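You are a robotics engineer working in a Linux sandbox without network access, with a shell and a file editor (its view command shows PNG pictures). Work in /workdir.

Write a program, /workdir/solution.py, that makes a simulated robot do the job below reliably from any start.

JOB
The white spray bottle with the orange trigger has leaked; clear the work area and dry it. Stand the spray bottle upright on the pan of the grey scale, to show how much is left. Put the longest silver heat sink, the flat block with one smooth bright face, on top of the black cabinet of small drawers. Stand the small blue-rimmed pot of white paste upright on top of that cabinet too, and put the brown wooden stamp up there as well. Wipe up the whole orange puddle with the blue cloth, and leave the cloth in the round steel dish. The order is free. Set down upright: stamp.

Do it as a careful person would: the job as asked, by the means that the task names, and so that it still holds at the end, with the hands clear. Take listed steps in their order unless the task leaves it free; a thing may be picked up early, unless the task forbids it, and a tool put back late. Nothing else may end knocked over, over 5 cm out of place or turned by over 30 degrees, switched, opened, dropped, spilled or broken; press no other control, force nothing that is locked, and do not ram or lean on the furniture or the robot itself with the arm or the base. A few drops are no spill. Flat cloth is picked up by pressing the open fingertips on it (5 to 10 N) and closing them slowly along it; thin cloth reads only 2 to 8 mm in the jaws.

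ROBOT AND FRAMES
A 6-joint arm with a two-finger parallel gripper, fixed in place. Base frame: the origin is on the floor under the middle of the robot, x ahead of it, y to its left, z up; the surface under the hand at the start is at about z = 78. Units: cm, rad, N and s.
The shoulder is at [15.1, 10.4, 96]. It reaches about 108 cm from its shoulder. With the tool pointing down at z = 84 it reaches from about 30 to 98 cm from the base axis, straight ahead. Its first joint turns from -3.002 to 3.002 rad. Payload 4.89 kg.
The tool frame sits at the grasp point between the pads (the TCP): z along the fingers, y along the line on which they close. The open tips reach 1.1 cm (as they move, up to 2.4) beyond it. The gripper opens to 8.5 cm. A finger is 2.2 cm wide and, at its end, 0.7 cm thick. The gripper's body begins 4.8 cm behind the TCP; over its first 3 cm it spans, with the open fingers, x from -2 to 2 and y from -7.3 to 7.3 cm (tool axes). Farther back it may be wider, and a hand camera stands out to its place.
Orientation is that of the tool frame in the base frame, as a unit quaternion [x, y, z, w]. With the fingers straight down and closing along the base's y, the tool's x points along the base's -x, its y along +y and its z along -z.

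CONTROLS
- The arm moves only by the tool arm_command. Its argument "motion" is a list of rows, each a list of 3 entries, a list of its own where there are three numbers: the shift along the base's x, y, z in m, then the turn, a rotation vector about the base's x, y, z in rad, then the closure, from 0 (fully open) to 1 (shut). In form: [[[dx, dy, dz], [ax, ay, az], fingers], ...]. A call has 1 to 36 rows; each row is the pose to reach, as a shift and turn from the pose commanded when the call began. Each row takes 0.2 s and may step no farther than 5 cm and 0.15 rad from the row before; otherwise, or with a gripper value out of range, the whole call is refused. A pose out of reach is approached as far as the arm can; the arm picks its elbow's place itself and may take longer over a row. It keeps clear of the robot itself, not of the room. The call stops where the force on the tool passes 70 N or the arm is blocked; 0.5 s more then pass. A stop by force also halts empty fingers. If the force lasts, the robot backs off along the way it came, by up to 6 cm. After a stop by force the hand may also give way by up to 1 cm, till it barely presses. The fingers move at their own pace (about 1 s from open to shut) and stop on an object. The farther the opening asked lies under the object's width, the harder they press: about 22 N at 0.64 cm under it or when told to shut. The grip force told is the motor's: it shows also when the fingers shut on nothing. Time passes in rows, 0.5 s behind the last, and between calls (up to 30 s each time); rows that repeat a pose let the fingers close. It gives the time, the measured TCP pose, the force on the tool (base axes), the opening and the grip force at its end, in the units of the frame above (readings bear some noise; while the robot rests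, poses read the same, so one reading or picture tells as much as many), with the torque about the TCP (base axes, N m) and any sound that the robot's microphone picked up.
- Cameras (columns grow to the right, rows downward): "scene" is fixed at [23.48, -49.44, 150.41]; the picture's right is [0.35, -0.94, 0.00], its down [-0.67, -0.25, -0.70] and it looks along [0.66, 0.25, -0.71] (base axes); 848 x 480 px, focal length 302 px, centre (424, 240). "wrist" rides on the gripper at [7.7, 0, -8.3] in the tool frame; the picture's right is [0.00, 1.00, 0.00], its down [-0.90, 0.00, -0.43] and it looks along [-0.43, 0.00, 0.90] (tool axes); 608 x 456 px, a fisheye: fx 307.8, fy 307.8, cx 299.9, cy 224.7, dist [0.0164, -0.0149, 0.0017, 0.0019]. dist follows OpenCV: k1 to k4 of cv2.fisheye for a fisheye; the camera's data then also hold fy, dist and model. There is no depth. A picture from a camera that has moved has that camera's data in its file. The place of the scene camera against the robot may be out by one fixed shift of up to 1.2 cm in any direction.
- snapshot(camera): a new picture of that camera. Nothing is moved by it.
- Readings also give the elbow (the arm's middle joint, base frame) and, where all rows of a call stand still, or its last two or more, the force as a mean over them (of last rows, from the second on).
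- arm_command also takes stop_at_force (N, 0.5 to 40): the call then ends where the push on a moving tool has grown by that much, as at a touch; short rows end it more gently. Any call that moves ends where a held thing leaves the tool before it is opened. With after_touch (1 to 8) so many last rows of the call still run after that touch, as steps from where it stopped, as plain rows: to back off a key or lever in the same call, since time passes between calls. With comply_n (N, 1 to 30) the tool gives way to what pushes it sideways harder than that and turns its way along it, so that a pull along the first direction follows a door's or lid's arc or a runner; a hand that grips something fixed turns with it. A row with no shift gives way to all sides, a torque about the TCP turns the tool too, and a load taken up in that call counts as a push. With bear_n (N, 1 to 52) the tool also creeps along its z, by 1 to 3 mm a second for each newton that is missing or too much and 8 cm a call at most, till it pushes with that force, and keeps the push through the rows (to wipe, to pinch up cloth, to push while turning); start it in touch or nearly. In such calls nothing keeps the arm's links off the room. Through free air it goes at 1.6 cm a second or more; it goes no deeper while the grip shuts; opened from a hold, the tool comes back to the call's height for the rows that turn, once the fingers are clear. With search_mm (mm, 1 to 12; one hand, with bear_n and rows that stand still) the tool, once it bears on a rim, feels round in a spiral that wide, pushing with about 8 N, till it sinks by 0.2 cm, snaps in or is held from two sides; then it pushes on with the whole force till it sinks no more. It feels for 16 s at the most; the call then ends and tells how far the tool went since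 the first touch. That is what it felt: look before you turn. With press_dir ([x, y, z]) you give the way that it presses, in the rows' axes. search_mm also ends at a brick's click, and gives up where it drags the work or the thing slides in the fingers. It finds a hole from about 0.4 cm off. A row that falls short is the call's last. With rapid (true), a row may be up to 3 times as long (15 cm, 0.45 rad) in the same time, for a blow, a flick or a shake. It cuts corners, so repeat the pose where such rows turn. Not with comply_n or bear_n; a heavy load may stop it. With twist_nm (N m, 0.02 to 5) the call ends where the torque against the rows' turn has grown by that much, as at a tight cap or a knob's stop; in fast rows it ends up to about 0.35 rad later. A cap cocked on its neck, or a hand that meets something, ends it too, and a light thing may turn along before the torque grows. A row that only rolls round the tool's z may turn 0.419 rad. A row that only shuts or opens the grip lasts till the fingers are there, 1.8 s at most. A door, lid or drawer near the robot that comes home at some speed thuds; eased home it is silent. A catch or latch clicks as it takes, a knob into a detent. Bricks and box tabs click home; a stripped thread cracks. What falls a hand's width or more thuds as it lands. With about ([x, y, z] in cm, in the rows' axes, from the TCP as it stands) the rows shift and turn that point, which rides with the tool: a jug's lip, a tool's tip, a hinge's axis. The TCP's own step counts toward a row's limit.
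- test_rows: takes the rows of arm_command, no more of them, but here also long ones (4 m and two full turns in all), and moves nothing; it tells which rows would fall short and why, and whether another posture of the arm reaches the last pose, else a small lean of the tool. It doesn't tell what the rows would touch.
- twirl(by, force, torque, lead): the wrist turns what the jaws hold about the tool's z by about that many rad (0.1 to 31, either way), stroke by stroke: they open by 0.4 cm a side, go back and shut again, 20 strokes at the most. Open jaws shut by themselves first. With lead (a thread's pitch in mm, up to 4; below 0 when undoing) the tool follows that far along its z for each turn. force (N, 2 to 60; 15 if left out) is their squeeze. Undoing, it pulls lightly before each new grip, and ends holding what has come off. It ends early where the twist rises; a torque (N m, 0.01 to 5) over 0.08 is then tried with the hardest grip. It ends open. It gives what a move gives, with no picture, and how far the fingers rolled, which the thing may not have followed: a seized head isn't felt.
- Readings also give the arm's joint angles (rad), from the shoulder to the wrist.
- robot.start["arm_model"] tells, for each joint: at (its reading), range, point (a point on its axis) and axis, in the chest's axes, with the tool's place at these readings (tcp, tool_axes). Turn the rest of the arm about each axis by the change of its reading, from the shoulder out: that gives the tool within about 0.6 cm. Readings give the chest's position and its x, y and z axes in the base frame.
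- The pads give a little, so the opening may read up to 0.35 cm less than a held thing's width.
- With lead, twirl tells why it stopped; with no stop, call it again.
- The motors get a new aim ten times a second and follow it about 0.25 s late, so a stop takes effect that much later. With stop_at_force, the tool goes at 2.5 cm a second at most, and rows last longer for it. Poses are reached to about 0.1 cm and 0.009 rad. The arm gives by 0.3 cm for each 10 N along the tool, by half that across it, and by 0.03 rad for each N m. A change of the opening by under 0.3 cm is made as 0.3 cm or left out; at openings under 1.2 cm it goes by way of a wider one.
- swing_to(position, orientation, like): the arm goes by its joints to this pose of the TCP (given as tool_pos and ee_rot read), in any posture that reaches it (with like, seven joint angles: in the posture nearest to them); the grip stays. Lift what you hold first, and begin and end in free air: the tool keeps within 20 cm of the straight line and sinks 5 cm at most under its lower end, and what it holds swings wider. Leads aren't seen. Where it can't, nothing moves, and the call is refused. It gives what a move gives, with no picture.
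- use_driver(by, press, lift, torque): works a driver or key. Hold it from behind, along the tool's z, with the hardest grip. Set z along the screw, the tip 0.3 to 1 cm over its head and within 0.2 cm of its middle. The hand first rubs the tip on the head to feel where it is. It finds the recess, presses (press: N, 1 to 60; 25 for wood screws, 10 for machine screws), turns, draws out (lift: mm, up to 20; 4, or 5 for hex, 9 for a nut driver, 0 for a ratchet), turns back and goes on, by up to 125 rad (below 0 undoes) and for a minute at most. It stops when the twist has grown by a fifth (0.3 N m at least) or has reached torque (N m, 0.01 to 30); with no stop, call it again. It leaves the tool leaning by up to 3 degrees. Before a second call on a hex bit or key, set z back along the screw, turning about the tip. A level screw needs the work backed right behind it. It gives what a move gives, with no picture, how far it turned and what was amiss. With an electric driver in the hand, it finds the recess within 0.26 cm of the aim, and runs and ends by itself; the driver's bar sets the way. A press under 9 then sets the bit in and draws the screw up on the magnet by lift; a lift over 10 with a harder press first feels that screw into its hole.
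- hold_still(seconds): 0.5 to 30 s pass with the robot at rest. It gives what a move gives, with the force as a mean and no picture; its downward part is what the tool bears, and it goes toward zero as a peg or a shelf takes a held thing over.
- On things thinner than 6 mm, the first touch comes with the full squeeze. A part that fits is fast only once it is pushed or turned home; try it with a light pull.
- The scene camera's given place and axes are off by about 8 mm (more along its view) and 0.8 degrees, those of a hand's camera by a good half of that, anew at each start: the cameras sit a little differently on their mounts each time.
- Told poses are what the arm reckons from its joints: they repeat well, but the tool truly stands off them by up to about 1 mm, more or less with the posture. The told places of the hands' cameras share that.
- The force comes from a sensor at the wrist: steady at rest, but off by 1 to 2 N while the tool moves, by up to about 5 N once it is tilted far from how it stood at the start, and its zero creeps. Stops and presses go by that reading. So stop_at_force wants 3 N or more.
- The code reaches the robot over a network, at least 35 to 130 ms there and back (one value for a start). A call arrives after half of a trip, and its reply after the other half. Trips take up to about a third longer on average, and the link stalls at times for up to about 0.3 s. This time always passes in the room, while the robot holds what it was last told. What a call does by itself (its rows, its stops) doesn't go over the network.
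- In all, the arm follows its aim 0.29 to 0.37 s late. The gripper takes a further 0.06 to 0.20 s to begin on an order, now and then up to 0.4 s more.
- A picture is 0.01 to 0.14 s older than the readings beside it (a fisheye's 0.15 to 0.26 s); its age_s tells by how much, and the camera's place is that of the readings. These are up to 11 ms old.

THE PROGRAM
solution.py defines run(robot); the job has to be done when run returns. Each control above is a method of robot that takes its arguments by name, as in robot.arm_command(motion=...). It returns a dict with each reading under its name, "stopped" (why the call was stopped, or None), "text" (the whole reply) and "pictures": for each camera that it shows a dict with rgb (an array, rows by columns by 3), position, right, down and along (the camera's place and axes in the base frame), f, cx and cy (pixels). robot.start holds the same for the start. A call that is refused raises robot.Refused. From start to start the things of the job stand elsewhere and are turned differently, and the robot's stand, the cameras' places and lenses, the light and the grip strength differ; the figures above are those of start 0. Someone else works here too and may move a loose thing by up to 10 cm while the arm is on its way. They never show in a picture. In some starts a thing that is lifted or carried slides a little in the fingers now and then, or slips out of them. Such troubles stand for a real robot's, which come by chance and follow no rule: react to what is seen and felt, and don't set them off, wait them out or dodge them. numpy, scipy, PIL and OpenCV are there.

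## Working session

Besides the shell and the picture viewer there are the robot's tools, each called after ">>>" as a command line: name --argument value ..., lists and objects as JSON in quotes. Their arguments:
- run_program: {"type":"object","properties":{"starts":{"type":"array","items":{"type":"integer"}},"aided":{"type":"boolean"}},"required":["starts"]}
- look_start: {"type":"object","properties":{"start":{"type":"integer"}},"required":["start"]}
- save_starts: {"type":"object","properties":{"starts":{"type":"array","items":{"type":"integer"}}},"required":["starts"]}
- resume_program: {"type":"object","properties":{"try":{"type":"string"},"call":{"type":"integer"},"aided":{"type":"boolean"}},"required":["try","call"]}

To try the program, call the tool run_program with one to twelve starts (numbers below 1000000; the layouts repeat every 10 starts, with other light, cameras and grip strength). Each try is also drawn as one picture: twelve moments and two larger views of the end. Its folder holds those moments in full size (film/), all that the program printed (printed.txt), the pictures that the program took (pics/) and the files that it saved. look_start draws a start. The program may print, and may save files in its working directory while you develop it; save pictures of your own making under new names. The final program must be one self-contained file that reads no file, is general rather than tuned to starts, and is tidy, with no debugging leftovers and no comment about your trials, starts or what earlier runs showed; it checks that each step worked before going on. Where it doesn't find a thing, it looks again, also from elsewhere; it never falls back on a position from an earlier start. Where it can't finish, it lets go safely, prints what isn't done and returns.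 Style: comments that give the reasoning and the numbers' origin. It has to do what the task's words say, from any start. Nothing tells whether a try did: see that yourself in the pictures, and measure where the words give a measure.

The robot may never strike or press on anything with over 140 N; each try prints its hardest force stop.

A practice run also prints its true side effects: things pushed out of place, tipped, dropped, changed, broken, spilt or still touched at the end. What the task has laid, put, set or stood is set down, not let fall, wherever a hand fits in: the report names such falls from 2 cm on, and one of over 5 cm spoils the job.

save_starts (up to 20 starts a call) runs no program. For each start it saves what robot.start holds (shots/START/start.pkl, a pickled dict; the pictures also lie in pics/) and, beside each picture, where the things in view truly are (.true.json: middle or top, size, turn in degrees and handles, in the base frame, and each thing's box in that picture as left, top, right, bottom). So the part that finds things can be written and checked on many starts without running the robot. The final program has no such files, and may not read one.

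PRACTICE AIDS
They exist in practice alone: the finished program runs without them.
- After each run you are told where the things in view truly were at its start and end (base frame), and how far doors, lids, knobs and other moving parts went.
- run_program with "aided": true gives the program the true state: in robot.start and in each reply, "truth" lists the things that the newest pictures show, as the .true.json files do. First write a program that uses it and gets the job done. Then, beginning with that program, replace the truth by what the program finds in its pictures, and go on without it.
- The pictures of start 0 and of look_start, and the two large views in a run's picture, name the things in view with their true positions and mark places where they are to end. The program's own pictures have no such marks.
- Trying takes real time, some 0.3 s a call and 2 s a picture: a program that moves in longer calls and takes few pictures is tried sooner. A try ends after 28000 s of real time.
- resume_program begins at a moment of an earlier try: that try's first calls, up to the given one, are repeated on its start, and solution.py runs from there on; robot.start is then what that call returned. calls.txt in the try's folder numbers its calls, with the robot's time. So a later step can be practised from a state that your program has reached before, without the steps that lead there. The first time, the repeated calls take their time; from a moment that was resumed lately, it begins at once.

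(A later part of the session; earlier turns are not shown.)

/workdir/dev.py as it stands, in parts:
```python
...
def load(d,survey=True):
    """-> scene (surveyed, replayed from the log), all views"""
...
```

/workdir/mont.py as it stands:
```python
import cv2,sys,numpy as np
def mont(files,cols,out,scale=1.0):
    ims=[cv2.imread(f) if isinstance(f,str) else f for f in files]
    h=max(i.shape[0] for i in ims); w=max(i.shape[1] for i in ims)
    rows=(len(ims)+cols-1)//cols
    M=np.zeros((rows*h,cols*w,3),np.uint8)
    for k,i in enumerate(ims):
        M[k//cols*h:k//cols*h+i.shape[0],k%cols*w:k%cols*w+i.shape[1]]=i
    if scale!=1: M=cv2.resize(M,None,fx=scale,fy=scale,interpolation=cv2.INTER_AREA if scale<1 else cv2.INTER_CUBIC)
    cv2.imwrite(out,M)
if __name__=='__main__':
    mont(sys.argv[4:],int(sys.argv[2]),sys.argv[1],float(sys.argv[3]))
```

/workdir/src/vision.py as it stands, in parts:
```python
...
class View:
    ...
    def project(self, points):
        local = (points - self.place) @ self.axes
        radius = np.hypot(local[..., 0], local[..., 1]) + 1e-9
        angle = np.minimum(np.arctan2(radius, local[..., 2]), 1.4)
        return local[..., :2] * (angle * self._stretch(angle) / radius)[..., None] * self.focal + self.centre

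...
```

>>> run_program --starts '[30,31,32,33,34,35,36,37,38,39]' --aided true

```text
start 30: the program ran to its end; ended at 418 s after 235 calls; force stops 0; side effects: none; picture: runs/017_start30/film.png
truly, at the start (base frame, cm): bench cleaner bottle middle [48.5, -5.0, 89.2], turned 47.0 degrees; parts scale pan top [71.8, -31.0, 79.8], turned -90.0 degrees; long heat sink middle [61.3, -5.5, 79.4], turned -5.0 degrees; small parts cabinet top top [94.0, 7.0, 108.0], turned -90.0 degrees; thermal paste pot middle [67.6, 14.6, 79.7], turned 129.0 degrees; rubber stamp middle [73.5, 39.5, 81.3], turned -90.0 degrees; microfibre cloth middle [48.1, 39.9, 78.3], its own corners [[31.6, 56.8, 78.3], [31.3, 24.5, 78.4], [63.6, 23.7, 78.3], [63.8, 55.9, 78.5]], 100% lying open; steel dish middle [40.9, -34.4, 80.5], turned -131.0 degrees; bench cleaner bottle trigger middle [46.4, -7.3, 96.0], turned to -0.0 degrees (shut 0.0, open 20.0)
truly, at the end (base frame, cm): bench cleaner bottle middle [70.4, -30.9, 91.0], turned 0.0 degrees; long heat sink middle [93.7, 6.9, 109.4], turned 0.0 degrees; thermal paste pot middle [93.2, -6.1, 109.7], turned 129.0 degrees; rubber stamp middle [93.2, 19.9, 111.3], turned -146.0 degrees; microfibre cloth middle [41.8, -34.9, 81.8], its own corners [[42.8, -36.6, 78.7], [46.2, -37.1, 83.1], [51.1, -39.1, 78.3], [42.0, -36.7, 79.0]], 16% lying open; steel dish middle [40.9, -34.4, 80.5], turned -131.0 degrees; bench cleaner bottle trigger middle [67.3, -31.0, 97.8], turned to -0.0 degrees (shut 0.0, open 20.0); top right small parts cabinet drawer middle [93.5, -7.6, 102.8], slid to 0.0 (shut 0.0, open 12.5); parts scale tare button middle [61.4, -36.5, 79.9], slid to -0.0 (shut 0.0, open 0.2); parts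 scale middle [70.0, -31.0, 78.9], turned -90.0 degrees
truly, parts that move: bench cleaner bottle trigger turns from 0 (shut) to 20 (open) degrees: -0 at the start, -0 to -0 on the way, -0 at the end; desk fan vanes turns from 0 (shut) to 180 (open) degrees: 0 at the start, 0 to 0 on the way, 0 at the end; top left small parts cabinet drawer slides from 0 (shut) to 125 (open) mm: 0 at the start, 0 to 0 on the way, 0 at the end; top second small parts cabinet drawer slides from 0 (shut) to 125 (open) mm: 0 at the start, 0 to 0 on the way, 0 at the end; second left small parts cabinet drawer slides from 0 (shut) to 125 (open) mm: 0 at the start, 0 to 0 on the way, 0 at the end; second second small parts cabinet drawer slides from 0 (shut) to 125 (open) mm: 0 at the start, 0 to 0 on the way, 0 at the end; top third small parts cabinet drawer slides from 0 (shut) to 125 (open) mm: 0 at the start, 0 to 0 on the way, 0 at the end; top right small parts cabinet drawer slides from 0 (shut) to 125 (open) mm: 0 at the start, 0 to 0 on the way, 0 at the end
The job is done.

start 31: the program ran to its end; ended at 738 s after 413 calls; force stops 0; side effects: none; picture: runs/017_start31/film.png
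truly, at the start (base frame, cm): bench cleaner bottle middle [41.5, -11.3, 89.2], turned -65.0 degrees; parts scale pan top [71.8, -36.0, 79.8], turned -90.0 degrees; long heat sink middle [53.5, -12.8, 79.4], turned 131.0 degrees; small parts cabinet top top [94.0, 2.0, 108.0], turned -90.0 degrees; thermal paste pot middle [82.4, 18.0, 79.7], turned -169.0 degrees; rubber stamp middle [73.5, 34.5, 81.3], turned -90.0 degrees; microfibre cloth middle [48.1, 34.9, 78.3], its own corners [[31.6, 51.8, 78.3], [31.3, 19.5, 78.4], [63.6, 18.7, 78.3], [63.8, 50.9, 78.5]], 100% lying open; steel dish middle [39.6, -42.0, 80.5], turned 101.0 degrees; bench cleaner bottle trigger middle [40.2, -8.6, 96.0], turned to -0.0 degrees (shut 0.0, open 20.0)
truly, at the end (base frame, cm): bench cleaner bottle middle [70.5, -36.1, 91.0], turned 0.0 degrees; long heat sink middle [93.7, 2.0, 109.4], turned 180.0 degrees; thermal paste pot middle [93.3, -10.9, 109.7], turned -169.0 degrees; rubber stamp middle [93.2, 15.1, 111.3], turned -108.0 degrees; microfibre cloth middle [37.8, -41.8, 82.7], its own corners [[41.9, -41.0, 78.7], [39.0, -39.2, 79.2], [45.8, -43.7, 83.6], [43.7, -45.3, 82.2]], 13% lying open; steel dish middle [39.3, -41.9, 80.5], turned 102.0 degrees; bench cleaner bottle trigger middle [67.4, -36.1, 97.8], turned to -0.0 degrees (shut 0.0, open 20.0); top right small parts cabinet drawer middle [93.5, -12.6, 102.8], slid to 0.0 (shut 0.0, open 12.5); second right small parts cabinet drawer middle [93.5, -12.6, 95.5], slid to 0.0 (shut 0.0, open 12.5); small heat sink middle [72.0, -17.0, 80.9], turned -90.0 degrees
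truly, parts that move: bench cleaner bottle trigger turns from 0 (shut) to 20 (open) degrees: -0 at the start, -0 to -0 on the way, -0 at the end; desk fan vanes turns from 0 (shut) to 180 (open) degrees: 0 at the start, 0 to 0 on the way, 0 at the end; top left small parts cabinet drawer slides from 0 (shut) to 125 (open) mm: 0 at the start, 0 to 0 on the way, 0 at the end; top second small parts cabinet drawer slides from 0 (shut) to 125 (open) mm: 0 at the start, 0 to 0 on the way, 0 at the end; second left small parts cabinet drawer slides from 0 (shut) to 125 (open) mm: 0 at the start, 0 to 0 on the way, 0 at the end; top third small parts cabinet drawer slides from 0 (shut) to 125 (open) mm: 0 at the start, 0 to 0 on the way, 0 at the end; top right small parts cabinet drawer slides from 0 (shut) to 125 (open) mm: 0 at the start, 0 to 0 on the way, 0 at the end; second third small parts cabinet drawer slides from 0 (shut) to 125 (open) mm: 0 at the start, 0 to 0 on the way, 0 at the end
The job is done.

start 32: the program ran to its end; ended at 558 s after 337 calls; force stops 0; side effects: none; picture: runs/017_start32/film.png
truly, at the start (base frame, cm): bench cleaner bottle middle [31.4, -16.7, 89.2], turned -46.0 degrees; parts scale pan top [61.8, -36.0, 79.8], turned -90.0 degrees; long heat sink middle [48.4, -17.3, 79.4], turned 163.0 degrees; small parts cabinet top top [84.0, 2.0, 108.0], turned -90.0 degrees; thermal paste pot middle [65.0, 20.6, 79.7], turned -136.0 degrees; rubber stamp middle [63.5, 34.5, 81.3], turned -90.0 degrees; microfibre cloth middle [38.1, 34.9, 78.3], its own corners [[21.6, 51.8, 78.3], [21.3, 19.5, 78.4], [53.6, 18.7, 78.3], [53.8, 51.0, 78.5]], 100% lying open; steel dish middle [31.6, -39.0, 80.5],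 turned -86.0 degrees; bench cleaner bottle trigger middle [29.3, -14.5, 96.0], turned to -0.0 degrees (shut 0.0, open 20.0)
truly, at the end (base frame, cm): bench cleaner bottle middle [60.5, -36.0, 91.0], turned -1.0 degrees; long heat sink middle [84.2, 1.6, 109.4], turned 180.0 degrees; small parts cabinet top top [84.0, 2.0, 108.0], turned -90.0 degrees; thermal paste pot middle [83.7, -11.4, 109.7], turned 160.0 degrees; rubber stamp middle [83.8, 14.6, 111.3], turned -105.0 degrees; microfibre cloth middle [32.4, -38.4, 81.8], its own corners [[33.4, -42.1, 78.7], [36.4, -37.5, 79.8], [36.9, -35.8, 83.2], [37.8, -33.9, 78.3]], 17% lying open; steel dish middle [31.6, -38.9, 80.5], turned -87.0 degrees; bench cleaner bottle trigger middle [57.5, -36.0, 97.8], turned to -0.0 degrees (shut 0.0, open 20.0)
truly, parts that move: bench cleaner bottle trigger turns from 0 (shut) to 20 (open) degrees: -0 at the start, -0 to -0 on the way, -0 at the end; parts scale tare button slides from 0 (shut) to 2 (open) mm: -0 at the start, -0 to -0 on the way, -0 at the end; desk fan vanes turns from 0 (shut) to 180 (open) degrees: 0 at the start, 0 to 0 on the way, 0 at the end; top left small parts cabinet drawer slides from 0 (shut) to 125 (open) mm: 0 at the start, 0 to 0 on the way, 0 at the end; top second small parts cabinet drawer slides from 0 (shut) to 125 (open) mm: 0 at the start, 0 to 0 on the way, 0 at the end; second left small parts cabinet drawer slides from 0 (shut) to 125 (open) mm: 0 at the start, 0 to 0 on the way, 0 at the end; second second small parts cabinet drawer slides from 0 (shut) to 125 (open) mm: 0 at the start, 0 to 0 on the way, 0 at the end; third left small parts cabinet drawer slides from 0 (shut) to 125 (open) mm: 0 at the start, 0 to 0 on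 the way, 0 at the end
The job is done.

start 33: the program ran to its end; ended at 445 s after 249 calls; force stops 0; side effects: none; picture: runs/017_start33/film.png
truly, at the start (base frame, cm): bench cleaner bottle middle [42.8, -23.4, 89.2], turned 37.0 degrees; parts scale pan top [71.8, -41.0, 79.8], turned -90.0 degrees; long heat sink middle [41.0, -9.5, 79.4], turned 102.0 degrees; small parts cabinet top top [94.0, -3.0, 108.0], turned -90.0 degrees; thermal paste pot middle [82.5, 9.4, 79.7], turned -92.0 degrees; rubber stamp middle [73.5, 29.5, 81.3], turned -90.0 degrees; microfibre cloth middle [48.1, 29.9, 78.3], its own corners [[31.6, 46.9, 78.3], [31.3, 14.5, 78.4], [63.6, 13.7, 78.3], [63.8, 46.0, 78.5]], 100% lying open; steel dish middle [42.5, -46.9, 80.5], turned -170.0 degrees; bench cleaner bottle trigger middle [40.4, -25.2, 96.0], turned to -0.0 degrees (shut 0.0, open 20.0)
truly, at the end (base frame, cm): bench cleaner bottle middle [70.2, -40.7, 91.0], turned 0.0 degrees; parts scale pan top [71.8, -41.0, 79.8], turned -90.0 degrees; long heat sink middle [93.6, -3.0, 109.4], turned 180.0 degrees; small parts cabinet top top [94.0, -3.0, 108.0], turned -90.0 degrees; thermal paste pot middle [93.3, -15.9, 109.7], turned -92.0 degrees; rubber stamp middle [93.3, 10.0, 111.3], turned -104.0 degrees; microfibre cloth middle [43.4, -46.5, 81.7], its own corners [[45.1, -44.7, 78.7], [49.9, -49.0, 83.7], [46.6, -43.4, 81.5], [47.2, -43.1, 78.4]], 16% lying open; steel dish middle [42.5, -46.9, 80.5], turned -170.0 degrees; bench cleaner bottle trigger middle [67.1, -40.7, 97.8], turned to -0.0 degrees (shut 0.0, open 20.0); top right small parts cabinet drawer middle [93.5, -17.6, 102.8], slid to 0.0 (shut 0.0, open 12.5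); top third small parts cabinet drawer middle [93.5, -7.9, 102.8], slid to 0.0 (shut 0.0, open 12.5); second right small parts cabinet drawer middle [93.5, -17.6, 95.5], slid to 0.0 (shut 0.0, open 12.5); small heat sink middle [72.0, -22.0, 80.9], turned -90.0 degrees
truly, parts that move: bench cleaner bottle trigger turns from 0 (shut) to 20 (open) degrees: -0 at the start, -0 to -0 on the way, -0 at the end; desk fan vanes turns from 0 (shut) to 180 (open) degrees: 0 at the start, 0 to 0 on the way, 0 at the end; top left small parts cabinet drawer slides from 0 (shut) to 125 (open) mm: 0 at the start, 0 to 0 on the way, 0 at the end; second left small parts cabinet drawer slides from 0 (shut) to 125 (open) mm: 0 at the start, 0 to 0 on the way, 0 at the end; top second small parts cabinet drawer slides from 0 (shut) to 125 (open) mm: 0 at the start, 0 to 0 on the way, 0 at the end; top third small parts cabinet drawer slides from 0 (shut) to 125 (open) mm: 0 at the start, 0 to 0 on the way, 0 at the end; top right small parts cabinet drawer slides from 0 (shut) to 125 (open) mm: 0 at the start, 0 to 0 on the way, 0 at the end; second second small parts cabinet drawer slides from 0 (shut) to 125 (open) mm: 0 at the start, 0 to 0 on the way, 0 at the end
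The job is done.

start 34: the program ran to its end; ended at 409 s after 235 calls; force stops 0; side effects: none; picture: runs/017_start34/film.png
truly, at the start (base frame, cm): bench cleaner bottle middle [45.9, -17.8, 89.2], turned 80.0 degrees; parts scale pan top [71.8, -36.0, 79.8], turned -90.0 degrees; long heat sink middle [37.0, -13.2, 79.4], turned -97.0 degrees; small parts cabinet top top [94.0, 2.0, 108.0], turned -90.0 degrees; thermal paste pot middle [76.5, 16.9, 79.7], turned -55.0 degrees; rubber stamp middle [73.5, 34.5, 81.3], turned -90.0 degrees; microfibre cloth middle [48.1, 34.9, 78.3], its own corners [[31.6, 51.8, 78.3], [31.3, 19.5, 78.4], [63.6, 18.7, 78.3], [63.8, 50.9, 78.5]], 100% lying open; steel dish middle [45.0, -33.7, 80.5], turned -116.0 degrees
truly, at the end (base frame, cm): bench cleaner bottle middle [70.4, -36.2, 91.0], turned 0.0 degrees; long heat sink middle [94.0, 2.2, 109.4], turned -179.0 degrees; small parts cabinet top top [94.0, 2.0, 108.0], turned -90.0 degrees; thermal paste pot middle [93.6, -10.8, 109.7], turned -54.0 degrees; rubber stamp middle [93.2, 15.2, 111.3], turned -115.0 degrees; microfibre cloth middle [45.4, -34.0, 81.9], its own corners [[48.9, -34.7, 78.7], [44.2, -36.7, 78.7], [51.4, -34.2, 80.1], [46.5, -32.5, 79.8]], 15% lying open; steel dish middle [45.0, -33.7, 80.5], turned -116.0 degrees; bench cleaner bottle trigger middle [67.4, -36.1, 97.8], turned to -0.0 degrees (shut 0.0, open 20.0); top right small parts cabinet drawer middle [93.5, -12.6, 102.8], slid to 0.0 (shut 0.0, open 12.5); second right small parts cabinet drawer middle [93.5, -12.6, 95.5], slid to 0.0 (shut 0.0, open 12.5); small heat sink middle [72.0, -17.0, 80.9], turned -90.0 degrees
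truly, parts that move: bench cleaner bottle trigger turns from 0 (shut) to 20 (open) degrees: -0 at the start, -0 to -0 on the way, -0 at the end; desk fan vanes turns from 0 (shut) to 180 (open) degrees: 0 at the start, 0 to 0 on the way, 0 at the end; top left small parts cabinet drawer slides from 0 (shut) to 125 (open) mm: 0 at the start, 0 to 0 on the way, 0 at the end; top second small parts cabinet drawer slides from 0 (shut) to 125 (open) mm: 0 at the start, 0 to 0 on the way, 0 at the end; second left small parts cabinet drawer slides from 0 (shut) to 125 (open) mm: 0 at the start, 0 to 0 on the way, 0 at the end; top third small parts cabinet drawer slides from 0 (shut) to 125 (open) mm: 0 at the start, 0 to 0 on the way, 0 at the end; top right small parts cabinet drawer slides from 0 (shut) to 125 (open) mm: 0 at the start, 0 to 0 on the way, 0 at the end; second third small parts cabinet drawer slides from 0 (shut) to 125 (open) mm: 0 at the start, 0 to 0 on the way, 0 at the end
The job is done.

start 35: the program ran to its end; ended at 404 s after 235 calls; force stops 0; side effects: none; picture: runs/017_start35/film.png
truly, at the start (base frame, cm): bench cleaner bottle middle [40.9, -24.2, 89.2], turned -3.0 degrees; parts scale pan top [71.8, -41.0, 79.8], turned -90.0 degrees; long heat sink middle [59.9, -19.3, 79.4], turned -94.0 degrees; small parts cabinet top top [94.0, -3.0, 108.0], turned -90.0 degrees; thermal paste pot middle [72.9, 20.3, 79.7], turned 104.0 degrees; rubber stamp middle [73.5, 29.5, 81.3], turned -90.0 degrees; microfibre cloth middle [48.1, 29.9, 78.3], its own corners [[31.6, 46.8, 78.3], [31.3, 14.5, 78.4], [63.6, 13.7, 78.3], [63.8, 45.9, 78.5]], 100% lying open; steel dish middle [48.0, -44.4, 80.5],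 turned -24.0 degrees; bench cleaner bottle trigger middle [37.9, -24.0, 96.0], turned to -0.0 degrees (shut 0.0, open 20.0)
truly, at the end (base frame, cm): bench cleaner bottle middle [70.5, -41.0, 91.0], turned 0.0 degrees; long heat sink middle [93.7, -3.0, 109.4], turned -180.0 degrees; thermal paste pot middle [93.3, -16.0, 109.7], turned 59.0 degrees; rubber stamp middle [93.2, 10.1, 111.3], turned -106.0 degrees; microfibre cloth middle [49.5, -45.3, 81.8], its own corners [[49.9, -40.2, 78.7], [49.4, -52.5, 80.2], [55.7, -51.1, 78.3], [57.7, -44.4, 78.7]], 18% lying open; steel dish middle [48.0, -44.4, 80.5], turned -24.0 degrees; bench cleaner bottle trigger middle [67.4, -41.0, 97.8], turned to -0.0 degrees (shut 0.0, open 20.0); top right small parts cabinet drawer middle [93.5, -17.6, 102.8], slid to 0.0 (shut 0.0, open 12.5); top third small parts cabinet drawer middle [93.5, -7.9, 102.8], slid to 0.0 (shut 0.0, open 12.5); second right small parts cabinet drawer middle [93.5, -17.6, 95.5], slid to 0.0 (shut 0.0, open 12.5); small heat sink middle [72.0, -22.0, 80.9], turned -90.0 degrees
truly, parts that move: bench cleaner bottle trigger turns from 0 (shut) to 20 (open) degrees: -0 at the start, -0 to -0 on the way, -0 at the end; desk fan vanes turns from 0 (shut) to 180 (open) degrees: 0 at the start, 0 to 0 on the way, 0 at the end; top left small parts cabinet drawer slides from 0 (shut) to 125 (open) mm: 0 at the start, 0 to 0 on the way, 0 at the end; second left small parts cabinet drawer slides from 0 (shut) to 125 (open) mm: 0 at the start, 0 to 0 on the way, 0 at the end; top second small parts cabinet drawer slides from 0 (shut) to 125 (open) mm: 0 at the start, 0 to 0 on the way, 0 at the end; top third small parts cabinet drawer slides from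 0 (shut) to 125 (open) mm: 0 at the start, 0 to 0 on the way, 0 at the end; top right small parts cabinet drawer slides from 0 (shut) to 125 (open) mm: 0 at the start, 0 to 0 on the way, 0 at the end; second second small parts cabinet drawer slides from 0 (shut) to 125 (open) mm: 0 at the start, 0 to 0 on the way, 0 at the end
The job is done.

start 36: the program ran to its end; ended at 429 s after 235 calls; force stops 0; side effects: none; picture: runs/017_start36/film.png
truly, at the start (base frame, cm): bench cleaner bottle middle [42.4, -14.2, 89.2], turned -107.0 degrees; parts scale pan top [71.8, -36.0, 79.8], turned -90.0 degrees; long heat sink middle [61.3, -4.3, 79.4], turned -86.0 degrees; small parts cabinet top top [94.0, 2.0, 108.0], turned -90.0 degrees; thermal paste pot middle [80.1, 7.1, 79.7], turned -20.0 degrees; rubber stamp middle [73.5, 34.5, 81.3], turned -90.0 degrees; microfibre cloth middle [48.1, 34.9, 78.3], its own corners [[31.6, 51.8, 78.3], [31.3, 19.5, 78.4], [63.6, 18.7, 78.3], [63.8, 50.9, 78.5]], 100% lying open; steel dish middle [42.2, -42.3, 80.5], turned 118.0 degrees
truly, at the end (base frame, cm): bench cleaner bottle middle [72.7, -36.0, 91.0], turned 180.0 degrees; long heat sink middle [93.6, 2.0, 109.4], turned 0.0 degrees; small parts cabinet top top [94.0, 2.0, 108.0], turned -90.0 degrees; thermal paste pot middle [93.5, -11.0, 109.7], turned -19.0 degrees; rubber stamp middle [93.3, 15.1, 111.3], turned -108.0 degrees; microfibre cloth middle [43.9, -41.1, 81.5], its own corners [[46.7, -41.9, 78.7], [42.3, -44.1, 78.7], [53.1, -42.0, 78.3], [49.2, -42.9, 78.3]], 18% lying open; steel dish middle [42.1, -41.5, 80.5], turned 116.0 degrees; bench cleaner bottle trigger middle [75.8, -36.0, 97.8], turned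 to -0.0 degrees (shut 0.0, open 20.0); top right small parts cabinet drawer middle [93.5, -12.6, 102.8], slid to 0.0 (shut 0.0, open 12.5); second right small parts cabinet drawer middle [93.5, -12.6, 95.5], slid to 0.0 (shut 0.0, open 12.5); small heat sink middle [72.0, -17.0, 80.9], turned -90.0 degrees
truly, parts that move: bench cleaner bottle trigger turns from 0 (shut) to 20 (open) degrees: -0 at the start, -0 to -0 on the way, -0 at the end; desk fan vanes turns from 0 (shut) to 180 (open) degrees: 0 at the start, 0 to 0 on the way, 0 at the end; top left small parts cabinet drawer slides from 0 (shut) to 125 (open) mm: 0 at the start, 0 to 0 on the way, 0 at the end; top second small parts cabinet drawer slides from 0 (shut) to 125 (open) mm: 0 at the start, 0 to 0 on the way, 0 at the end; second left small parts cabinet drawer slides from 0 (shut) to 125 (open) mm: 0 at the start, 0 to 0 on the way, 0 at the end; top third small parts cabinet drawer slides from 0 (shut) to 125 (open) mm: 0 at the start, 0 to 0 on the way, 0 at the end; top right small parts cabinet drawer slides from 0 (shut) to 125 (open) mm: 0 at the start, 0 to 0 on the way, 0 at the end; second third small parts cabinet drawer slides from 0 (shut) to 125 (open) mm: 0 at the start, 0 to 0 on the way, 0 at the end
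The job is done.

start 37: the program ran to its end; ended at 490 s after 285 calls; force stops 0; side effects: none; picture: runs/017_start37/film.png
truly, at the start (base frame, cm): bench cleaner bottle middle [31.1, -19.6, 89.2], turned 58.0 degrees; parts scale pan top [61.8, -36.0, 79.8], turned -90.0 degrees; long heat sink middle [43.6, -22.1, 79.4], turned 168.0 degrees; small parts cabinet top top [84.0, 2.0, 108.0], turned -90.0 degrees; thermal paste pot middle [39.1, 14.4, 79.7], turned 7.0 degrees; rubber stamp middle [63.5, 34.5, 81.3], turned -90.0 degrees; microfibre cloth middle [38.1, 34.9, 78.3], its own corners [[21.6, 51.8, 78.3], [21.3, 19.5, 78.4], [53.6, 18.7, 78.3], [53.8, 51.0, 78.5]], 100% lying open; steel dish middle [33.7, -42.1, 80.5], turned -154.0 degrees
truly, at the end (base frame, cm): bench cleaner bottle middle [60.6, -36.0, 91.0], turned 0.0 degrees; parts scale pan top [61.8, -36.0, 79.8], turned -90.0 degrees; long heat sink middle [83.8, 2.0, 109.4], turned -180.0 degrees; small parts cabinet top top [84.0, 2.0, 108.0], turned -90.0 degrees; thermal paste pot middle [83.3, -11.0, 109.7], turned 23.0 degrees; rubber stamp middle [83.2, 14.9, 111.3], turned -107.0 degrees; microfibre cloth middle [34.5, -42.1, 81.9], its own corners [[34.4, -41.9, 78.6], [33.4, -43.1, 78.7], [39.0, -44.5, 82.7], [35.8, -44.9, 78.8]], 15% lying open; steel dish middle [33.7, -42.1, 80.5], turned -154.0 degrees; bench cleaner bottle trigger middle [57.5, -36.0, 97.8], turned to -0.0 degrees (shut 0.0, open 20.0); top right small parts cabinet drawer middle [83.5, -12.6, 102.8], slid to 0.0 (shut 0.0, open 12.5); second right small parts cabinet drawer middle [83.5, -12.6, 95.5], slid to 0.0 (shut 0.0, open 12.5); top third small parts cabinet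 drawer middle [83.5, -2.9, 102.8], slid to 0.0 (shut 0.0, open 12.5); second third small parts cabinet drawer middle [83.5, -2.9, 95.5], slid to 0.0 (shut 0.0, open 12.5); small heat sink middle [62.0, -17.0, 80.9], turned -90.0 degrees; third right small parts cabinet drawer middle [83.5, -12.6, 88.2], slid to 0.0 (shut 0.0, open 12.5); parts scale middle [60.0, -36.0, 78.9], turned -90.0 degrees
truly, parts that move: bench cleaner bottle trigger turns from 0 (shut) to 20 (open) degrees: -0 at the start, -0 to -0 on the way, -0 at the end; desk fan vanes turns from 0 (shut) to 180 (open) degrees: 0 at the start, 0 to 0 on the way, 0 at the end; top left small parts cabinet drawer slides from 0 (shut) to 125 (open) mm: 0 at the start, 0 to 0 on the way, 0 at the end; top second small parts cabinet drawer slides from 0 (shut) to 125 (open) mm: 0 at the start, 0 to 0 on the way, 0 at the end; second left small parts cabinet drawer slides from 0 (shut) to 125 (open) mm: 0 at the start, 0 to 0 on the way, 0 at the end; second second small parts cabinet drawer slides from 0 (shut) to 125 (open) mm: 0 at the start, 0 to 0 on the way, 0 at the end; third left small parts cabinet drawer slides from 0 (shut) to 125 (open) mm: 0 at the start, 0 to 0 on the way, 0 at the end; top third small parts cabinet drawer slides from 0 (shut) to 125 (open) mm: 0 at the start, 0 to 0 on the way, 0 at the end
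The job is done.

start 38: the program ran to its end; ended at 425 s after 247 calls; force stops 0; side effects: none; picture: runs/017_start38/film.png
truly, at the start (base frame, cm): bench cleaner bottle middle [33.8, -23.0, 89.2], turned 120.0 degrees; parts scale pan top [66.8, -31.0, 79.8], turned -90.0 degrees; long heat sink middle [56.1, -17.6, 79.4], turned -8.0 degrees; small parts cabinet top top [89.0, 7.0, 108.0], turned -90.0 degrees; thermal paste pot middle [74.4, 3.7, 79.7], turned 13.0 degrees; rubber stamp middle [68.5, 39.5, 81.3], turned -90.0 degrees; microfibre cloth middle [43.1, 39.9, 78.3], its own corners [[26.6, 56.9, 78.3], [26.3, 24.5, 78.4], [58.6, 23.7, 78.3], [58.8, 56.0, 78.5]], 100% lying open; steel dish middle [37.9, -39.2, 80.5], turned -163.0 degrees; bench cleaner bottle trigger middle [35.4, -25.7, 96.0], turned to -0.0 degrees (shut 0.0, open 20.0)
truly, at the end (base frame, cm): bench cleaner bottle middle [67.6, -31.0, 91.0], turned 180.0 degrees; long heat sink middle [88.6, 6.8, 109.4], turned 0.0 degrees; thermal paste pot middle [88.2, -6.3, 109.7], turned 27.0 degrees; rubber stamp middle [88.1, 19.8, 111.3], turned -120.0 degrees; microfibre cloth middle [38.9, -38.8, 81.6], its own corners [[40.9, -38.9, 78.7], [44.8, -42.8, 82.3], [43.2, -37.3, 81.9], [43.3, -33.8, 78.7]], 15% lying open; steel dish middle [37.9, -38.7, 80.5], turned -164.0 degrees; top right small parts cabinet drawer middle [88.5, -7.6, 102.8], slid to 0.0 (shut 0.0, open 12.5); second right small parts cabinet drawer middle [88.5, -7.6, 95.5], slid to 0.0 (shut 0.0, open 12.5); parts scale middle [65.0, -31.0, 78.9], turned -90.0 degrees; parts scale tare button middle [56.4, -36.5, 79.9], slid to -0.0 (shut 0.0, open 0.2); top third small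 parts cabinet drawer middle [88.5, 2.1, 102.8], slid to 0.0 (shut 0.0, open 12.5)
truly, parts that move: bench cleaner bottle trigger turns from 0 (shut) to 20 (open) degrees: -0 at the start, -0 to -0 on the way, -0 at the end; top left small parts cabinet drawer slides from 0 (shut) to 125 (open) mm: 0 at the start, 0 to 0 on the way, 0 at the end; desk fan vanes turns from 0 (shut) to 180 (open) degrees: 0 at the start, 0 to 0 on the way, 0 at the end; top second small parts cabinet drawer slides from 0 (shut) to 125 (open) mm: 0 at the start, 0 to 0 on the way, 0 at the end; second left small parts cabinet drawer slides from 0 (shut) to 125 (open) mm: 0 at the start, 0 to 0 on the way, 0 at the end; second second small parts cabinet drawer slides from 0 (shut) to 125 (open) mm: 0 at the start, 0 to 0 on the way, 0 at the end; top third small parts cabinet drawer slides from 0 (shut) to 125 (open) mm: 0 at the start, 0 to 0 on the way, 0 at the end; third left small parts cabinet drawer slides from 0 (shut) to 125 (open) mm: 0 at the start, 0 to 0 on the way, 0 at the end
The job is done.

start 39: the program ran to its end; ended at 431 s after 235 calls; force stops 0; side effects: none; picture: runs/017_start39/film.png
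truly, at the start (base frame, cm): bench cleaner bottle middle [45.7, -16.0, 89.2], turned -21.0 degrees; parts scale pan top [71.8, -36.0, 79.8], turned -90.0 degrees; long heat sink middle [60.4, -15.0, 79.4], turned 34.0 degrees; small parts cabinet top top [94.0, 2.0, 108.0], turned -90.0 degrees; thermal paste pot middle [78.4, 8.1, 79.7], turned -148.0 degrees; rubber stamp middle [73.5, 34.5, 81.3], turned -90.0 degrees; microfibre cloth middle [48.1, 34.9, 78.3], its own corners [[31.6, 51.8, 78.3], [31.3, 19.5, 78.4], [63.6, 18.7, 78.3], [63.8, 50.9, 78.5]], 100% lying open; steel dish middle [45.8, -43.5, 80.5], turned 123.0 degrees; bench cleaner bottle trigger middle [42.8, -14.9, 96.0], turned to -0.0 degrees (shut 0.0, open 20.0)
truly, at the end (base frame, cm): bench cleaner bottle middle [70.5, -36.0, 91.0], turned 0.0 degrees; long heat sink middle [93.6, 2.0, 109.4], turned 0.0 degrees; small parts cabinet top top [94.0, 2.0, 108.0], turned -90.0 degrees; thermal paste pot middle [93.3, -11.0, 109.7], turned -148.0 degrees; rubber stamp middle [93.1, 15.0, 111.3], turned -106.0 degrees; microfibre cloth middle [46.5, -42.5, 81.6], its own corners [[48.7, -42.7, 78.7], [48.7, -44.4, 78.6], [51.5, -38.6, 82.7], [50.6, -41.1, 80.8]], 15% lying open; steel dish middle [45.6, -42.7, 80.5], turned 121.0 degrees; bench cleaner bottle trigger middle [67.4, -36.0, 97.8], turned to -0.0 degrees (shut 0.0, open 20.0); top right small parts cabinet drawer middle [93.5, -12.6, 102.8], slid to 0.0 (shut 0.0, open 12.5); second right small parts cabinet drawer middle [93.5, -12.6, 95.5], slid to 0.0 (shut 0.0, open 12.5); small heat sink middle [72.0, -17.0, 80.9], turned -90.0 degrees
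truly, parts that move: bench cleaner bottle trigger turns from 0 (shut) to 20 (open) degrees: -0 at the start, -0 to -0 on the way, -0 at the end; desk fan vanes turns from 0 (shut) to 180 (open) degrees: 0 at the start, 0 to 0 on the way, 0 at the end; top left small parts cabinet drawer slides from 0 (shut) to 125 (open) mm: 0 at the start, 0 to 0 on the way, 0 at the end; top second small parts cabinet drawer slides from 0 (shut) to 125 (open) mm: 0 at the start, 0 to 0 on the way, 0 at the end; second left small parts cabinet drawer slides from 0 (shut) to 125 (open) mm: 0 at the start, 0 to 0 on the way, 0 at the end; top third small parts cabinet drawer slides from 0 (shut) to 125 (open) mm: 0 at the start, 0 to 0 on the way, 0 at the end; top right small parts cabinet drawer slides from 0 (shut) to 125 (open) mm: 0 at the start, 0 to 0 on the way, 0 at the end; second third small parts cabinet drawer slides from 0 (shut) to 125 (open) mm: 0 at the start, 0 to 0 on the way, 0 at the end
The job is done.
```

```bash
cd /workdir && cp solution.py v/solution_017.py && for s in 30 31 32 33 34 35 36 37 38 39; do echo "== $s"; grep -E "^  (cloth|wet|in_dish|FAILED)|REJECTED|left the tool|heard" runs/017_start$s/log.txt | cut -c1-170 | sed 's/np.float64//g'; done
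```

```text
== 30
  cloth [47.9 38.7] area 956.9375 spread 20.4 wet 64.3125 None
  cloth [47.9 37.7] area 207.625 spread 12.3 wet 64.3125 folded
  wet 0.0 
  in_dish rim 0.46693995351467205 [-0.5 -0.4  0. ] area 133.5625 outside 13.0 [(23.5), (4.25), (0.3125), (0.0)]
  in_dish rim 0.3805035683417566 [0.2 0.1 0. ] area 136.125 outside 12.625 [(23.3125), (4.1875), (0.375), (0.0)]
== 31
#48 73s pick<deliver [41.8, -11.8, 104.7] Fz -0.3 gap 0.0 STOP stopped in row 6: the held thing left the tool; the commanded pose is now the measured one 
  cloth [47.9 34. ] area 964.0 spread 20.6 wet 65.5 None
  cloth [48.  32.6] area 205.25 spread 10.0 wet 65.5 folded
  wet 0.0 
  in_dish rim 0.24124022024370562 [-0.5 -0.9  0. ] area 133.9375 outside 11.0 [(22.75), (1.8125), (0.0), (0.0)]
  cloth [ 41.8 -41.7] area 136.375 spread 8.1 wet 0.0 stowed
  in_dish rim 0.5418827502120929 [-0.1 -0.4  0. ] area 156.6875 outside 156.6875 [(156.6875), (156.6875), (156.6875), (156.6875)]
  cloth [ 56.3 -15.2] area 189.5 spread 11.2 wet 0.0 folded
  in_dish rim 0.28447794139345467 [ 0.  -0.5  0. ] area 123.1875 outside 18.5 [(31.8125), (5.0625), (0.0), (0.0)]
  in_dish rim 0.2465620284826652 [0.1 0.3 0. ] area 145.6875 outside 16.3125 [(33.6875), (3.1875), (0.0), (0.0)]
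  cloth [ 40.4 -44. ] area 135.4375 spread 8.2 wet 0.0 None
  in_dish rim 0.23670303748488797 [-0.8 -0.4  0. ] area 116.375 outside 1.4375 [(10.0625), (0.0), (0.0), (0.0)]
  cloth [ 39.4 -43.9] area 105.0 spread 6.5 wet 0.0 stowed
  in_dish rim 0.6823194763446843 [0.3 0.  0. ] area 98.625 outside 98.625 [(98.625), (98.625), (98.625), (98.625)]
  cloth [63.7 13.5] area 130.3125 spread 9.4 wet 0.0 folded
  in_dish rim 0.3820052695696518 [ 0.2 -0.1  0. ] area 101.1875 outside 5.375 [(12.6875), (1.5), (0.0), (0.0)]
  in_dish rim 0.3814482352192046 [0.1 0.2 0. ] area 119.5625 outside 10.875 [(20.6875), (1.75), (0.0), (0.0)]
== 32
  note paste pot [66.1, 23.7, 78.0] 0 0.14 REJECTED 
  cloth [38.4 33.9] area 973.875 spread 20.7 wet 65.25 None
  cloth [38.7 33.5] area 243.5625 spread 11.2 wet 65.25 folded
  wet 0.0 
  in_dish rim 0.3957838698406867 [-0.6 -0.4  0. ] area 152.25 outside 23.4375 [(37.75), (10.6875), (2.8125), (0.0)]
  in_dish rim 0.2416421925710245 [0.2 0.4 0. ] area 160.375 outside 27.125 [(41.125), (13.0625), (4.125), (0.0)]
  cloth [ 33.1 -40.4] area 163.125 spread 9.3 wet 0.0 None
  in_dish rim 0.35235562732793596 [-0.5 -0.4  0. ] area 143.0625 outside 17.0625 [(31.1875), (5.75), (1.375), (0.0)]
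  in_dish rim 0.21342872951276273 [0.1 0.1 0. ] area 165.0625 outside 30.5 [(44.875), (16.25), (7.8125), (1.0)]
  cloth [ 33.3 -39.6] area 172.625 spread 10.2 wet 0.0 None
  in_dish rim 0.34065322040470986 [-0.4 -0.3  0. ] area 140.625 outside 15.3125 [(29.375), (4.75), (0.6875), (0.0)]
== 33
  cloth [47.8 29.1] area 961.3125 spread 20.7 wet 59.4375 None
  cloth [48.4 29.4] area 252.4375 spread 12.7 wet 59.4375 folded
  wet 0.0 
  in_dish rim 0.3905928876899108 [-0.5 -0.5  0. ] area 145.3125 outside 23.5 [(38.3125), (9.9375), (1.25), (0.0)]
  in_dish rim 0.26967962652820576 [0.1 0.1 0. ] area 160.8125 outside 34.625 [(49.8125), (17.375), (3.375), (0.0)]
== 34
  cloth [47.8 34. ] area 964.125 spread 20.6 wet 63.875 None
  cloth [48.3 33.8] area 215.375 spread 11.2 wet 63.875 folded
  wet 0.0 
  in_dish rim 0.3532580509153859 [-0.4 -0.3  0. ] area 133.0 outside 17.6875 [(29.0), (7.1875), (0.875), (0.0)]
  in_dish rim 0.36001827946847564 [0.3 0.1 0. ] area 138.0625 outside 13.625 [(24.6875), (4.25), (0.0), (0.0)]
== 35
  cloth [47.6 29. ] area 960.1875 spread 20.6 wet 64.25 None
  cloth [47.  29.6] area 236.625 spread 12.1 wet 64.25 folded
  wet 0.0 
  in_dish rim 0.5133723046465031 [-0.4 -0.3  0. ] area 136.625 outside 16.375 [(30.9375), (4.8125), (0.9375), (0.0)]
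  in_dish rim 0.4518914249763344 [0.1 0.2 0. ] area 140.6875 outside 15.25 [(29.875), (3.5), (0.0), (0.0)]
== 36
  cloth [47.8 33.9] area 963.9375 spread 20.6 wet 60.5 None
  cloth [47.6 33. ] area 220.25 spread 10.7 wet 60.5 folded
  wet 0.0 
  in_dish rim 0.4749852287392483 [-0.4  0.3  0. ] area 128.75 outside 8.375 [(20.6875), (0.1875), (0.0), (0.0)]
  in_dish rim 0.34990676442086954 [0.  0.1 0. ] area 156.75 outside 33.375 [(46.625), (18.875), (7.625), (0.0)]
== 37
#118 201s travel<deliver [43.6, -17.6, 117.7] Fz -1.0 gap 1.84 STOP stopped in row 10: the held thing left the tool; the commanded pose is now the measured one ['heard: t
#135 228s travel<deliver [40.6, -21.5, 109.3] Fz -0.9 gap 2.48 STOP stopped in row 6: the held thing left the tool; the commanded pose is now the measured one ['heard: th
#151 254s pick<deliver [38.7, -21.3, 85.8] Fz -0.4 gap 4.2 STOP stopped in row 6: the held thing left the tool; the commanded pose is now the measured one 
  cloth [38.  33.9] area 967.1875 spread 20.6 wet 59.625 None
  cloth [37.9 34. ] area 218.5 spread 10.4 wet 59.625 folded
  wet 0.0 
  in_dish rim 0.47349126105969985 [-0.3 -0.5  0. ] area 126.3125 outside 6.625 [(17.125), (0.0), (0.0), (0.0)]
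  in_dish rim 0.367418916483833 [0.1 0.3 0. ] area 134.75 outside 10.0 [(21.375), (1.5625), (0.0), (0.0)]
== 38
  note spray bottle [33.5, -22.3, 78.0] 120 0.48 REJECTED 
  cloth [42.9 38.7] area 970.0625 spread 20.7 wet 63.8125 None
  cloth [42.9 38.3] area 220.25 spread 13.6 wet 63.8125 folded
  wet 0.0 
  in_dish rim 0.39039799081222054 [-0.5 -0.1  0. ] area 142.0 outside 17.6875 [(30.5625), (5.3125), (0.0), (0.0)]
  in_dish rim 0.31027327274712097 [0.1 0.3 0. ] area 150.3125 outside 25.25 [(38.4375), (12.875), (2.9375), (0.0)]
== 39
  cloth [47.9 33.9] area 963.875 spread 20.6 wet 64.75 None
  cloth [48.2 33.8] area 244.1875 spread 10.6 wet 64.75 folded
  wet 0.0 
  in_dish rim 0.4158262873490146 [-0.5  0.5  0. ] area 138.5 outside 12.625 [(25.5625), (1.375), (0.0), (0.0)]
  in_dish rim 0.3067666412210313 [0.1 0.1 0. ] area 131.375 outside 6.875 [(18.5625), (0.0), (0.0), (0.0)]
```

```bash
cd /workdir && cat > dishv.py <<'E'
from dev import *
import glob
ims=[]
for f in sorted(glob.glob(f'runs/{sys.argv[1]}_start*/log.pkl')):
    d=f.split('/')[1]; sc,V=load(d,False)
    T=V[-1].T; c=np.array(T['steel dish']['centre'])
    for v in (V[-6],V[-1]):
        px=v.project(c).round().astype(int); r=int(16*v.focal[0]/np.linalg.norm(c-v.place))
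        im=cv2.getRectSubPix(v.rgb[...,::-1].copy(),(2*r,2*r),tuple(map(float,px))); im=cv2.resize(im,(250,250),interpolation=cv2.INTER_CUBIC)
        cv2.putText(im,d[4:],(4,16),0,.55,(0,255,255),1); ims.append(im)
mont(ims,6,'v/a.png')
E
python3 dishv.py 017
```

```text
(no output)
```

View /workdir/v/a.png

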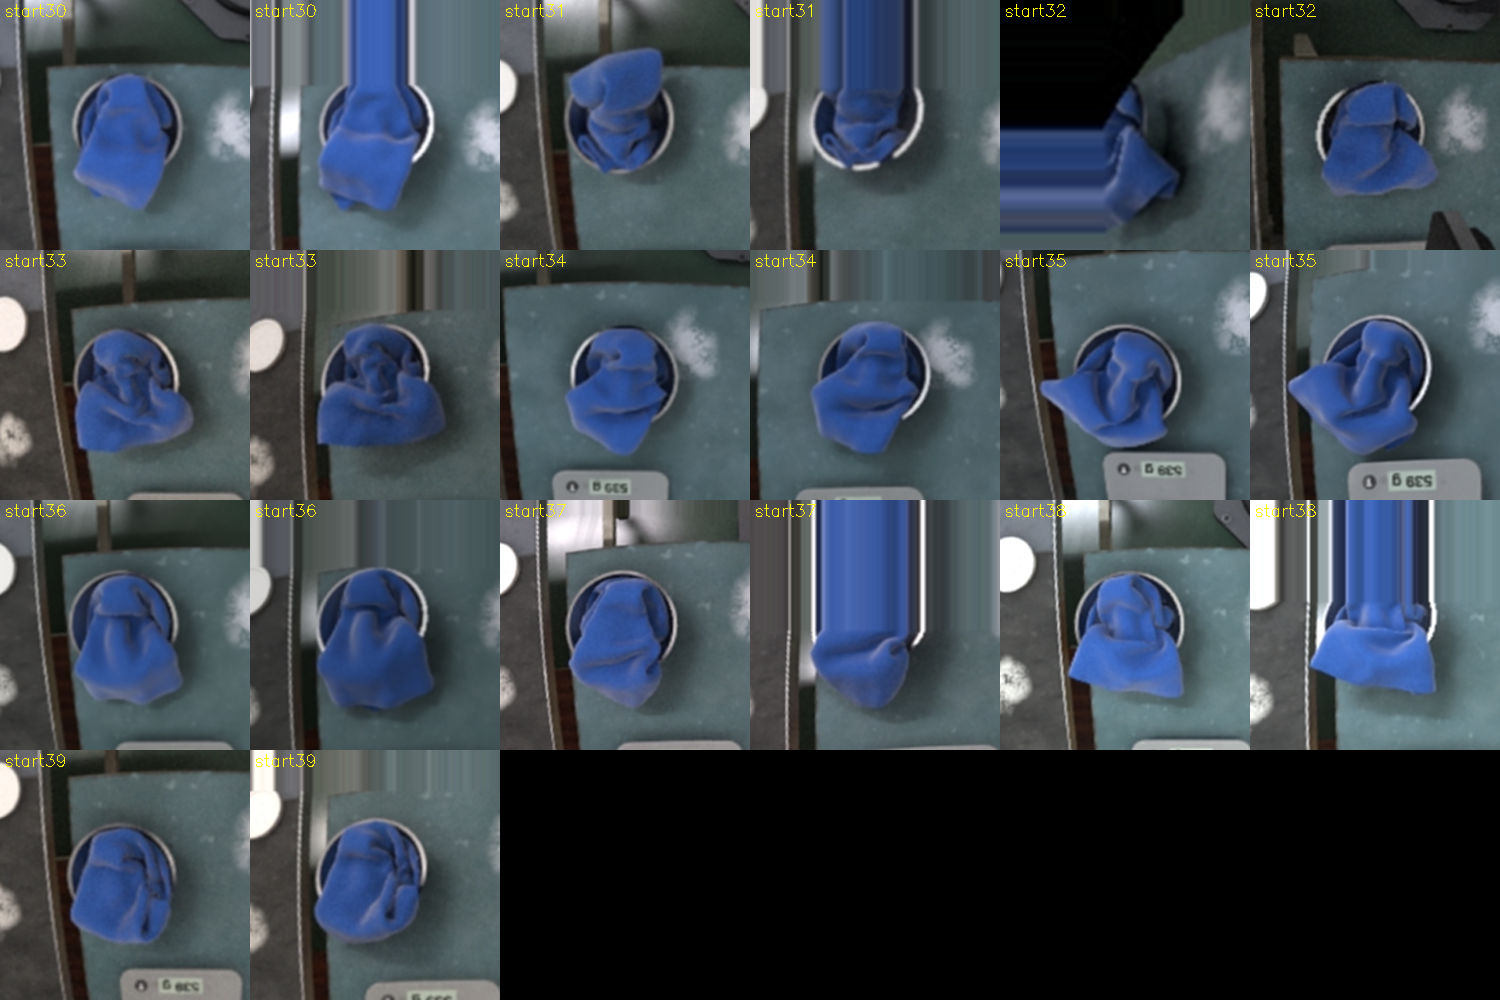

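```bash
cd /workdir && ls -l --time-style=full-iso runs/017_start3[0-9]/log.txt runs/017_start30/solution.py | awk '{print $7,$9}' && cat > rel.py <<'E'
import pickle,glob,sys,numpy as np
for f in sorted(glob.glob(f'runs/{sys.argv[1]}_start*/log.pkl')):
    L=pickle.load(open(f,'rb')); dish=None
    for r in L['views']:
        T={t['name']:t for t in r['truth']}
        if 'steel dish' in T: dish=np.array(T['steel dish']['centre'])
        if r['tag'].startswith('stow') and 'microfibre cloth' in T:
            t=T['microfibre cloth']; p=np.array(r['reading']['tool_pos'])
            c=np.array(t['corners'])-p
            print(f[5:-8],'gap',r['reading']['finger_gap'],'mid',(t['centre']-p).round(1),'own',(np.array(t['own_corners'])-p).round(0).astype(int).tolist(),'box x',c[:,0].min().round(),c[:,0].max().round(),'y',c[:,1].min().round(),c[:,1].max().round(),'top',round(t['top_z']-p[2],1))
print(t)
E
python3 rel.py 017; grep -A14 -E "view [0-9]+ stow" runs/017_start30/log.txt | cut -c1-150
```

```text
18:57:21.718818560 runs/017_start30/log.txt
18:27:13.823472583 runs/017_start30/solution.py
19:32:09.966894883 runs/017_start31/log.txt
19:13:54.882854859 runs/017_start32/log.txt
18:57:56.458819829 runs/017_start33/log.txt
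18:59:06.230822380 runs/017_start34/log.txt
18:57:25.030818681 runs/017_start35/log.txt
18:58:18.874820649 runs/017_start36/log.txt
19:00:01.558824402 runs/017_start37/log.txt
18:58:44.562821588 runs/017_start38/log.txt
18:59:23.234823001 runs/017_start39/log.txt
017_start30 gap 1.92 mid [ 1.5 -0.3 -3.6] own [[-6, -2, -12], [2, -3, -14], [7, -4, -12], [-1, -1, -9]] box x -6.0 11.0 y -7.0 3.0 top 3.3
017_start31 gap 1.4 mid [ 1.  -0.1 -4.9] own [[-4, -3, -11], [-1, -3, -12], [5, -4, -15], [2, 1, -16]] box x -7.0 10.0 y -6.0 8.0 top 2.9
017_start31 gap 1.2 mid [-1.1 -0.2 -2.6] own [[-3, -1, -13], [-1, 3, -8], [5, -3, -9], [2, -2, -9]] box x -7.0 8.0 y -5.0 4.0 top 4.8
017_start31 gap 1.92 mid [-0.  -0.1 -1.6] own [[4, 0, -5], [1, 1, -5], [6, -4, -8], [4, -4, -7]] box x -6.0 8.0 y -6.0 5.0 top 4.5
017_start31 gap 1.92 mid [-1.   0.   0.3] own [[4, 1, -2], [1, 1, -1], [8, -2, -5], [5, -2, -6]] box x -8.0 8.0 y -3.0 4.0 top 5.3
017_start32 gap 2.16 mid [ 0.8  0.3 -3.3] own [[-8, 0, -11], [0, 2, -12], [3, 1, -11], [3, 7, -12]] box x -8.0 8.0 y -7.0 6.0 top 3.4
017_start32 gap 2.09 mid [ 0.5  0.3 -4.5] own [[-7, -1, -12], [0, 3, -12], [1, -1, -12], [4, 7, -14]] box x -7.0 8.0 y -6.0 7.0 top 1.6
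017_start32 gap 2.56 mid [ 1.   0.7 -3.2] own [[1, 0, -7], [5, 1, -7], [6, 2, -8], [4, 8, -13]] box x -6.0 8.0 y -6.0 8.0 top 2.2
017_start33 gap 1.63 mid [ 1.2 -0.1 -4.4] own [[-6, 1, -12], [2, -3, -15], [1, 2, -10], [2, 8, -13]] box x -6.0 11.0 y -5.0 8.0 top 2.1
017_start34 gap 1.72 mid [ 0.8 -0.6 -2.8] own [[-3, -2, -13], [-4, -3, -9], [4, -4, -10], [0, 0, -8]] box x -6.0 8.0 y -9.0 3.0 top 4.0
017_start35 gap 1.55 mid [ 1.9  0.1 -4.1] own [[-7, 2, -11], [3, 0, -14], [8, 1, -13], [3, 6, -14]] box x -6.0 11.0 y -6.0 3.0 top 3.2
017_start36 gap 1.37 mid [ 1.5  0.3 -4.9] own [[-2, -2, -17], [-4, -2, -11], [6, -2, -14], [4, 2, -17]] box x -5.0 9.0 y -7.0 5.0 top 3.0
017_start37 gap 2.12 mid [ 1.3 -0.3 -2.9] own [[-5, -1, -10], [-6, -3, -9], [1, -2, -10], [-2, 0, -8]] box x -6.0 8.0 y -7.0 3.0 top 3.8
017_start38 gap 2.08 mid [ 1.3  0.  -4.5] own [[-6, 1, -15], [1, -2, -14], [1, 0, -10], [2, 6, -14]] box x -6.0 9.0 y -5.0 4.0 top 2.0
017_start39 gap 2.08 mid [ 1.1  0.2 -3.4] own [[-6, 0, -11], [-1, -2, -13], [2, 0, -11], [0, 2, -9]] box x -6.0 9.0 y -7.0 5.0 top 3.8
{'name': 'microfibre cloth', 'centre': [52.8, -24.9, 106.7], 'corners': [[60.7, -20.2, 102.6], [45.4, -22.5, 106.5], [45.3, -25.7, 106.9], [59.4, -31.8, 102.2]], 'top_z': 113.9, 'own_corners': [[45.4, -24.7, 99.2], [50.2, -27.2, 97.2], [53.3, -25.4, 99.0], [52.1, -23.5, 100.8]], 'lies_open': 0.12}
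#178 view 42 stow
  TRUE microfibre cloth [59.5, 24.5, 106.4] -> [48.4, -16.5, 106.4] yaw None tilt None 113.3
  note steel dish [40.9, -34.0, 78.0] 0 0.93  
#179 334s travel<stow [48.9, -34.0, 102.0] Fz 0.4 gap 1.92  
#180 337s stow [39.8, -33.9, 86.0] Fz 0.7 gap 1.92  
#181 339s stow [39.9, -34.1, 83.1] Fz 6.1 gap 1.92 STOP stopped in row 10: the force on the tool changed by as much as was asked; the commanded pose n
#182 342s set_gap<stow [39.9, -34.1, 83.2] Fz 0.9 gap 6.05  
#183 344s stow [40.9, -33.8, 91.8] Fz 0.0 gap 6.05  
#184 346s set_gap<stow [40.9, -33.8, 91.8] Fz 0.0 gap 3.05  
#185 350s stow [40.9, -34.0, 83.7] Fz 8.0 gap 3.05 STOP stopped in row 20: the force on the tool changed by as much as was asked; the commanded pose n
#186 352s stow [40.8, -33.9, 91.7] Fz 0.4 gap 3.12  
#187 354s set_gap<stow [40.8, -33.9, 91.7] Fz 0.4 gap 8.52  
#188 357s travel<look_at [31.8, -24.0, 123.0] Fz -0.1 gap 8.52  
#190 view 43 look_at
  TRUE microfibre cloth [48.4, -16.5, 106.4] -> [41.8, -34.9, 81.8] yaw None tilt None 86.0
```

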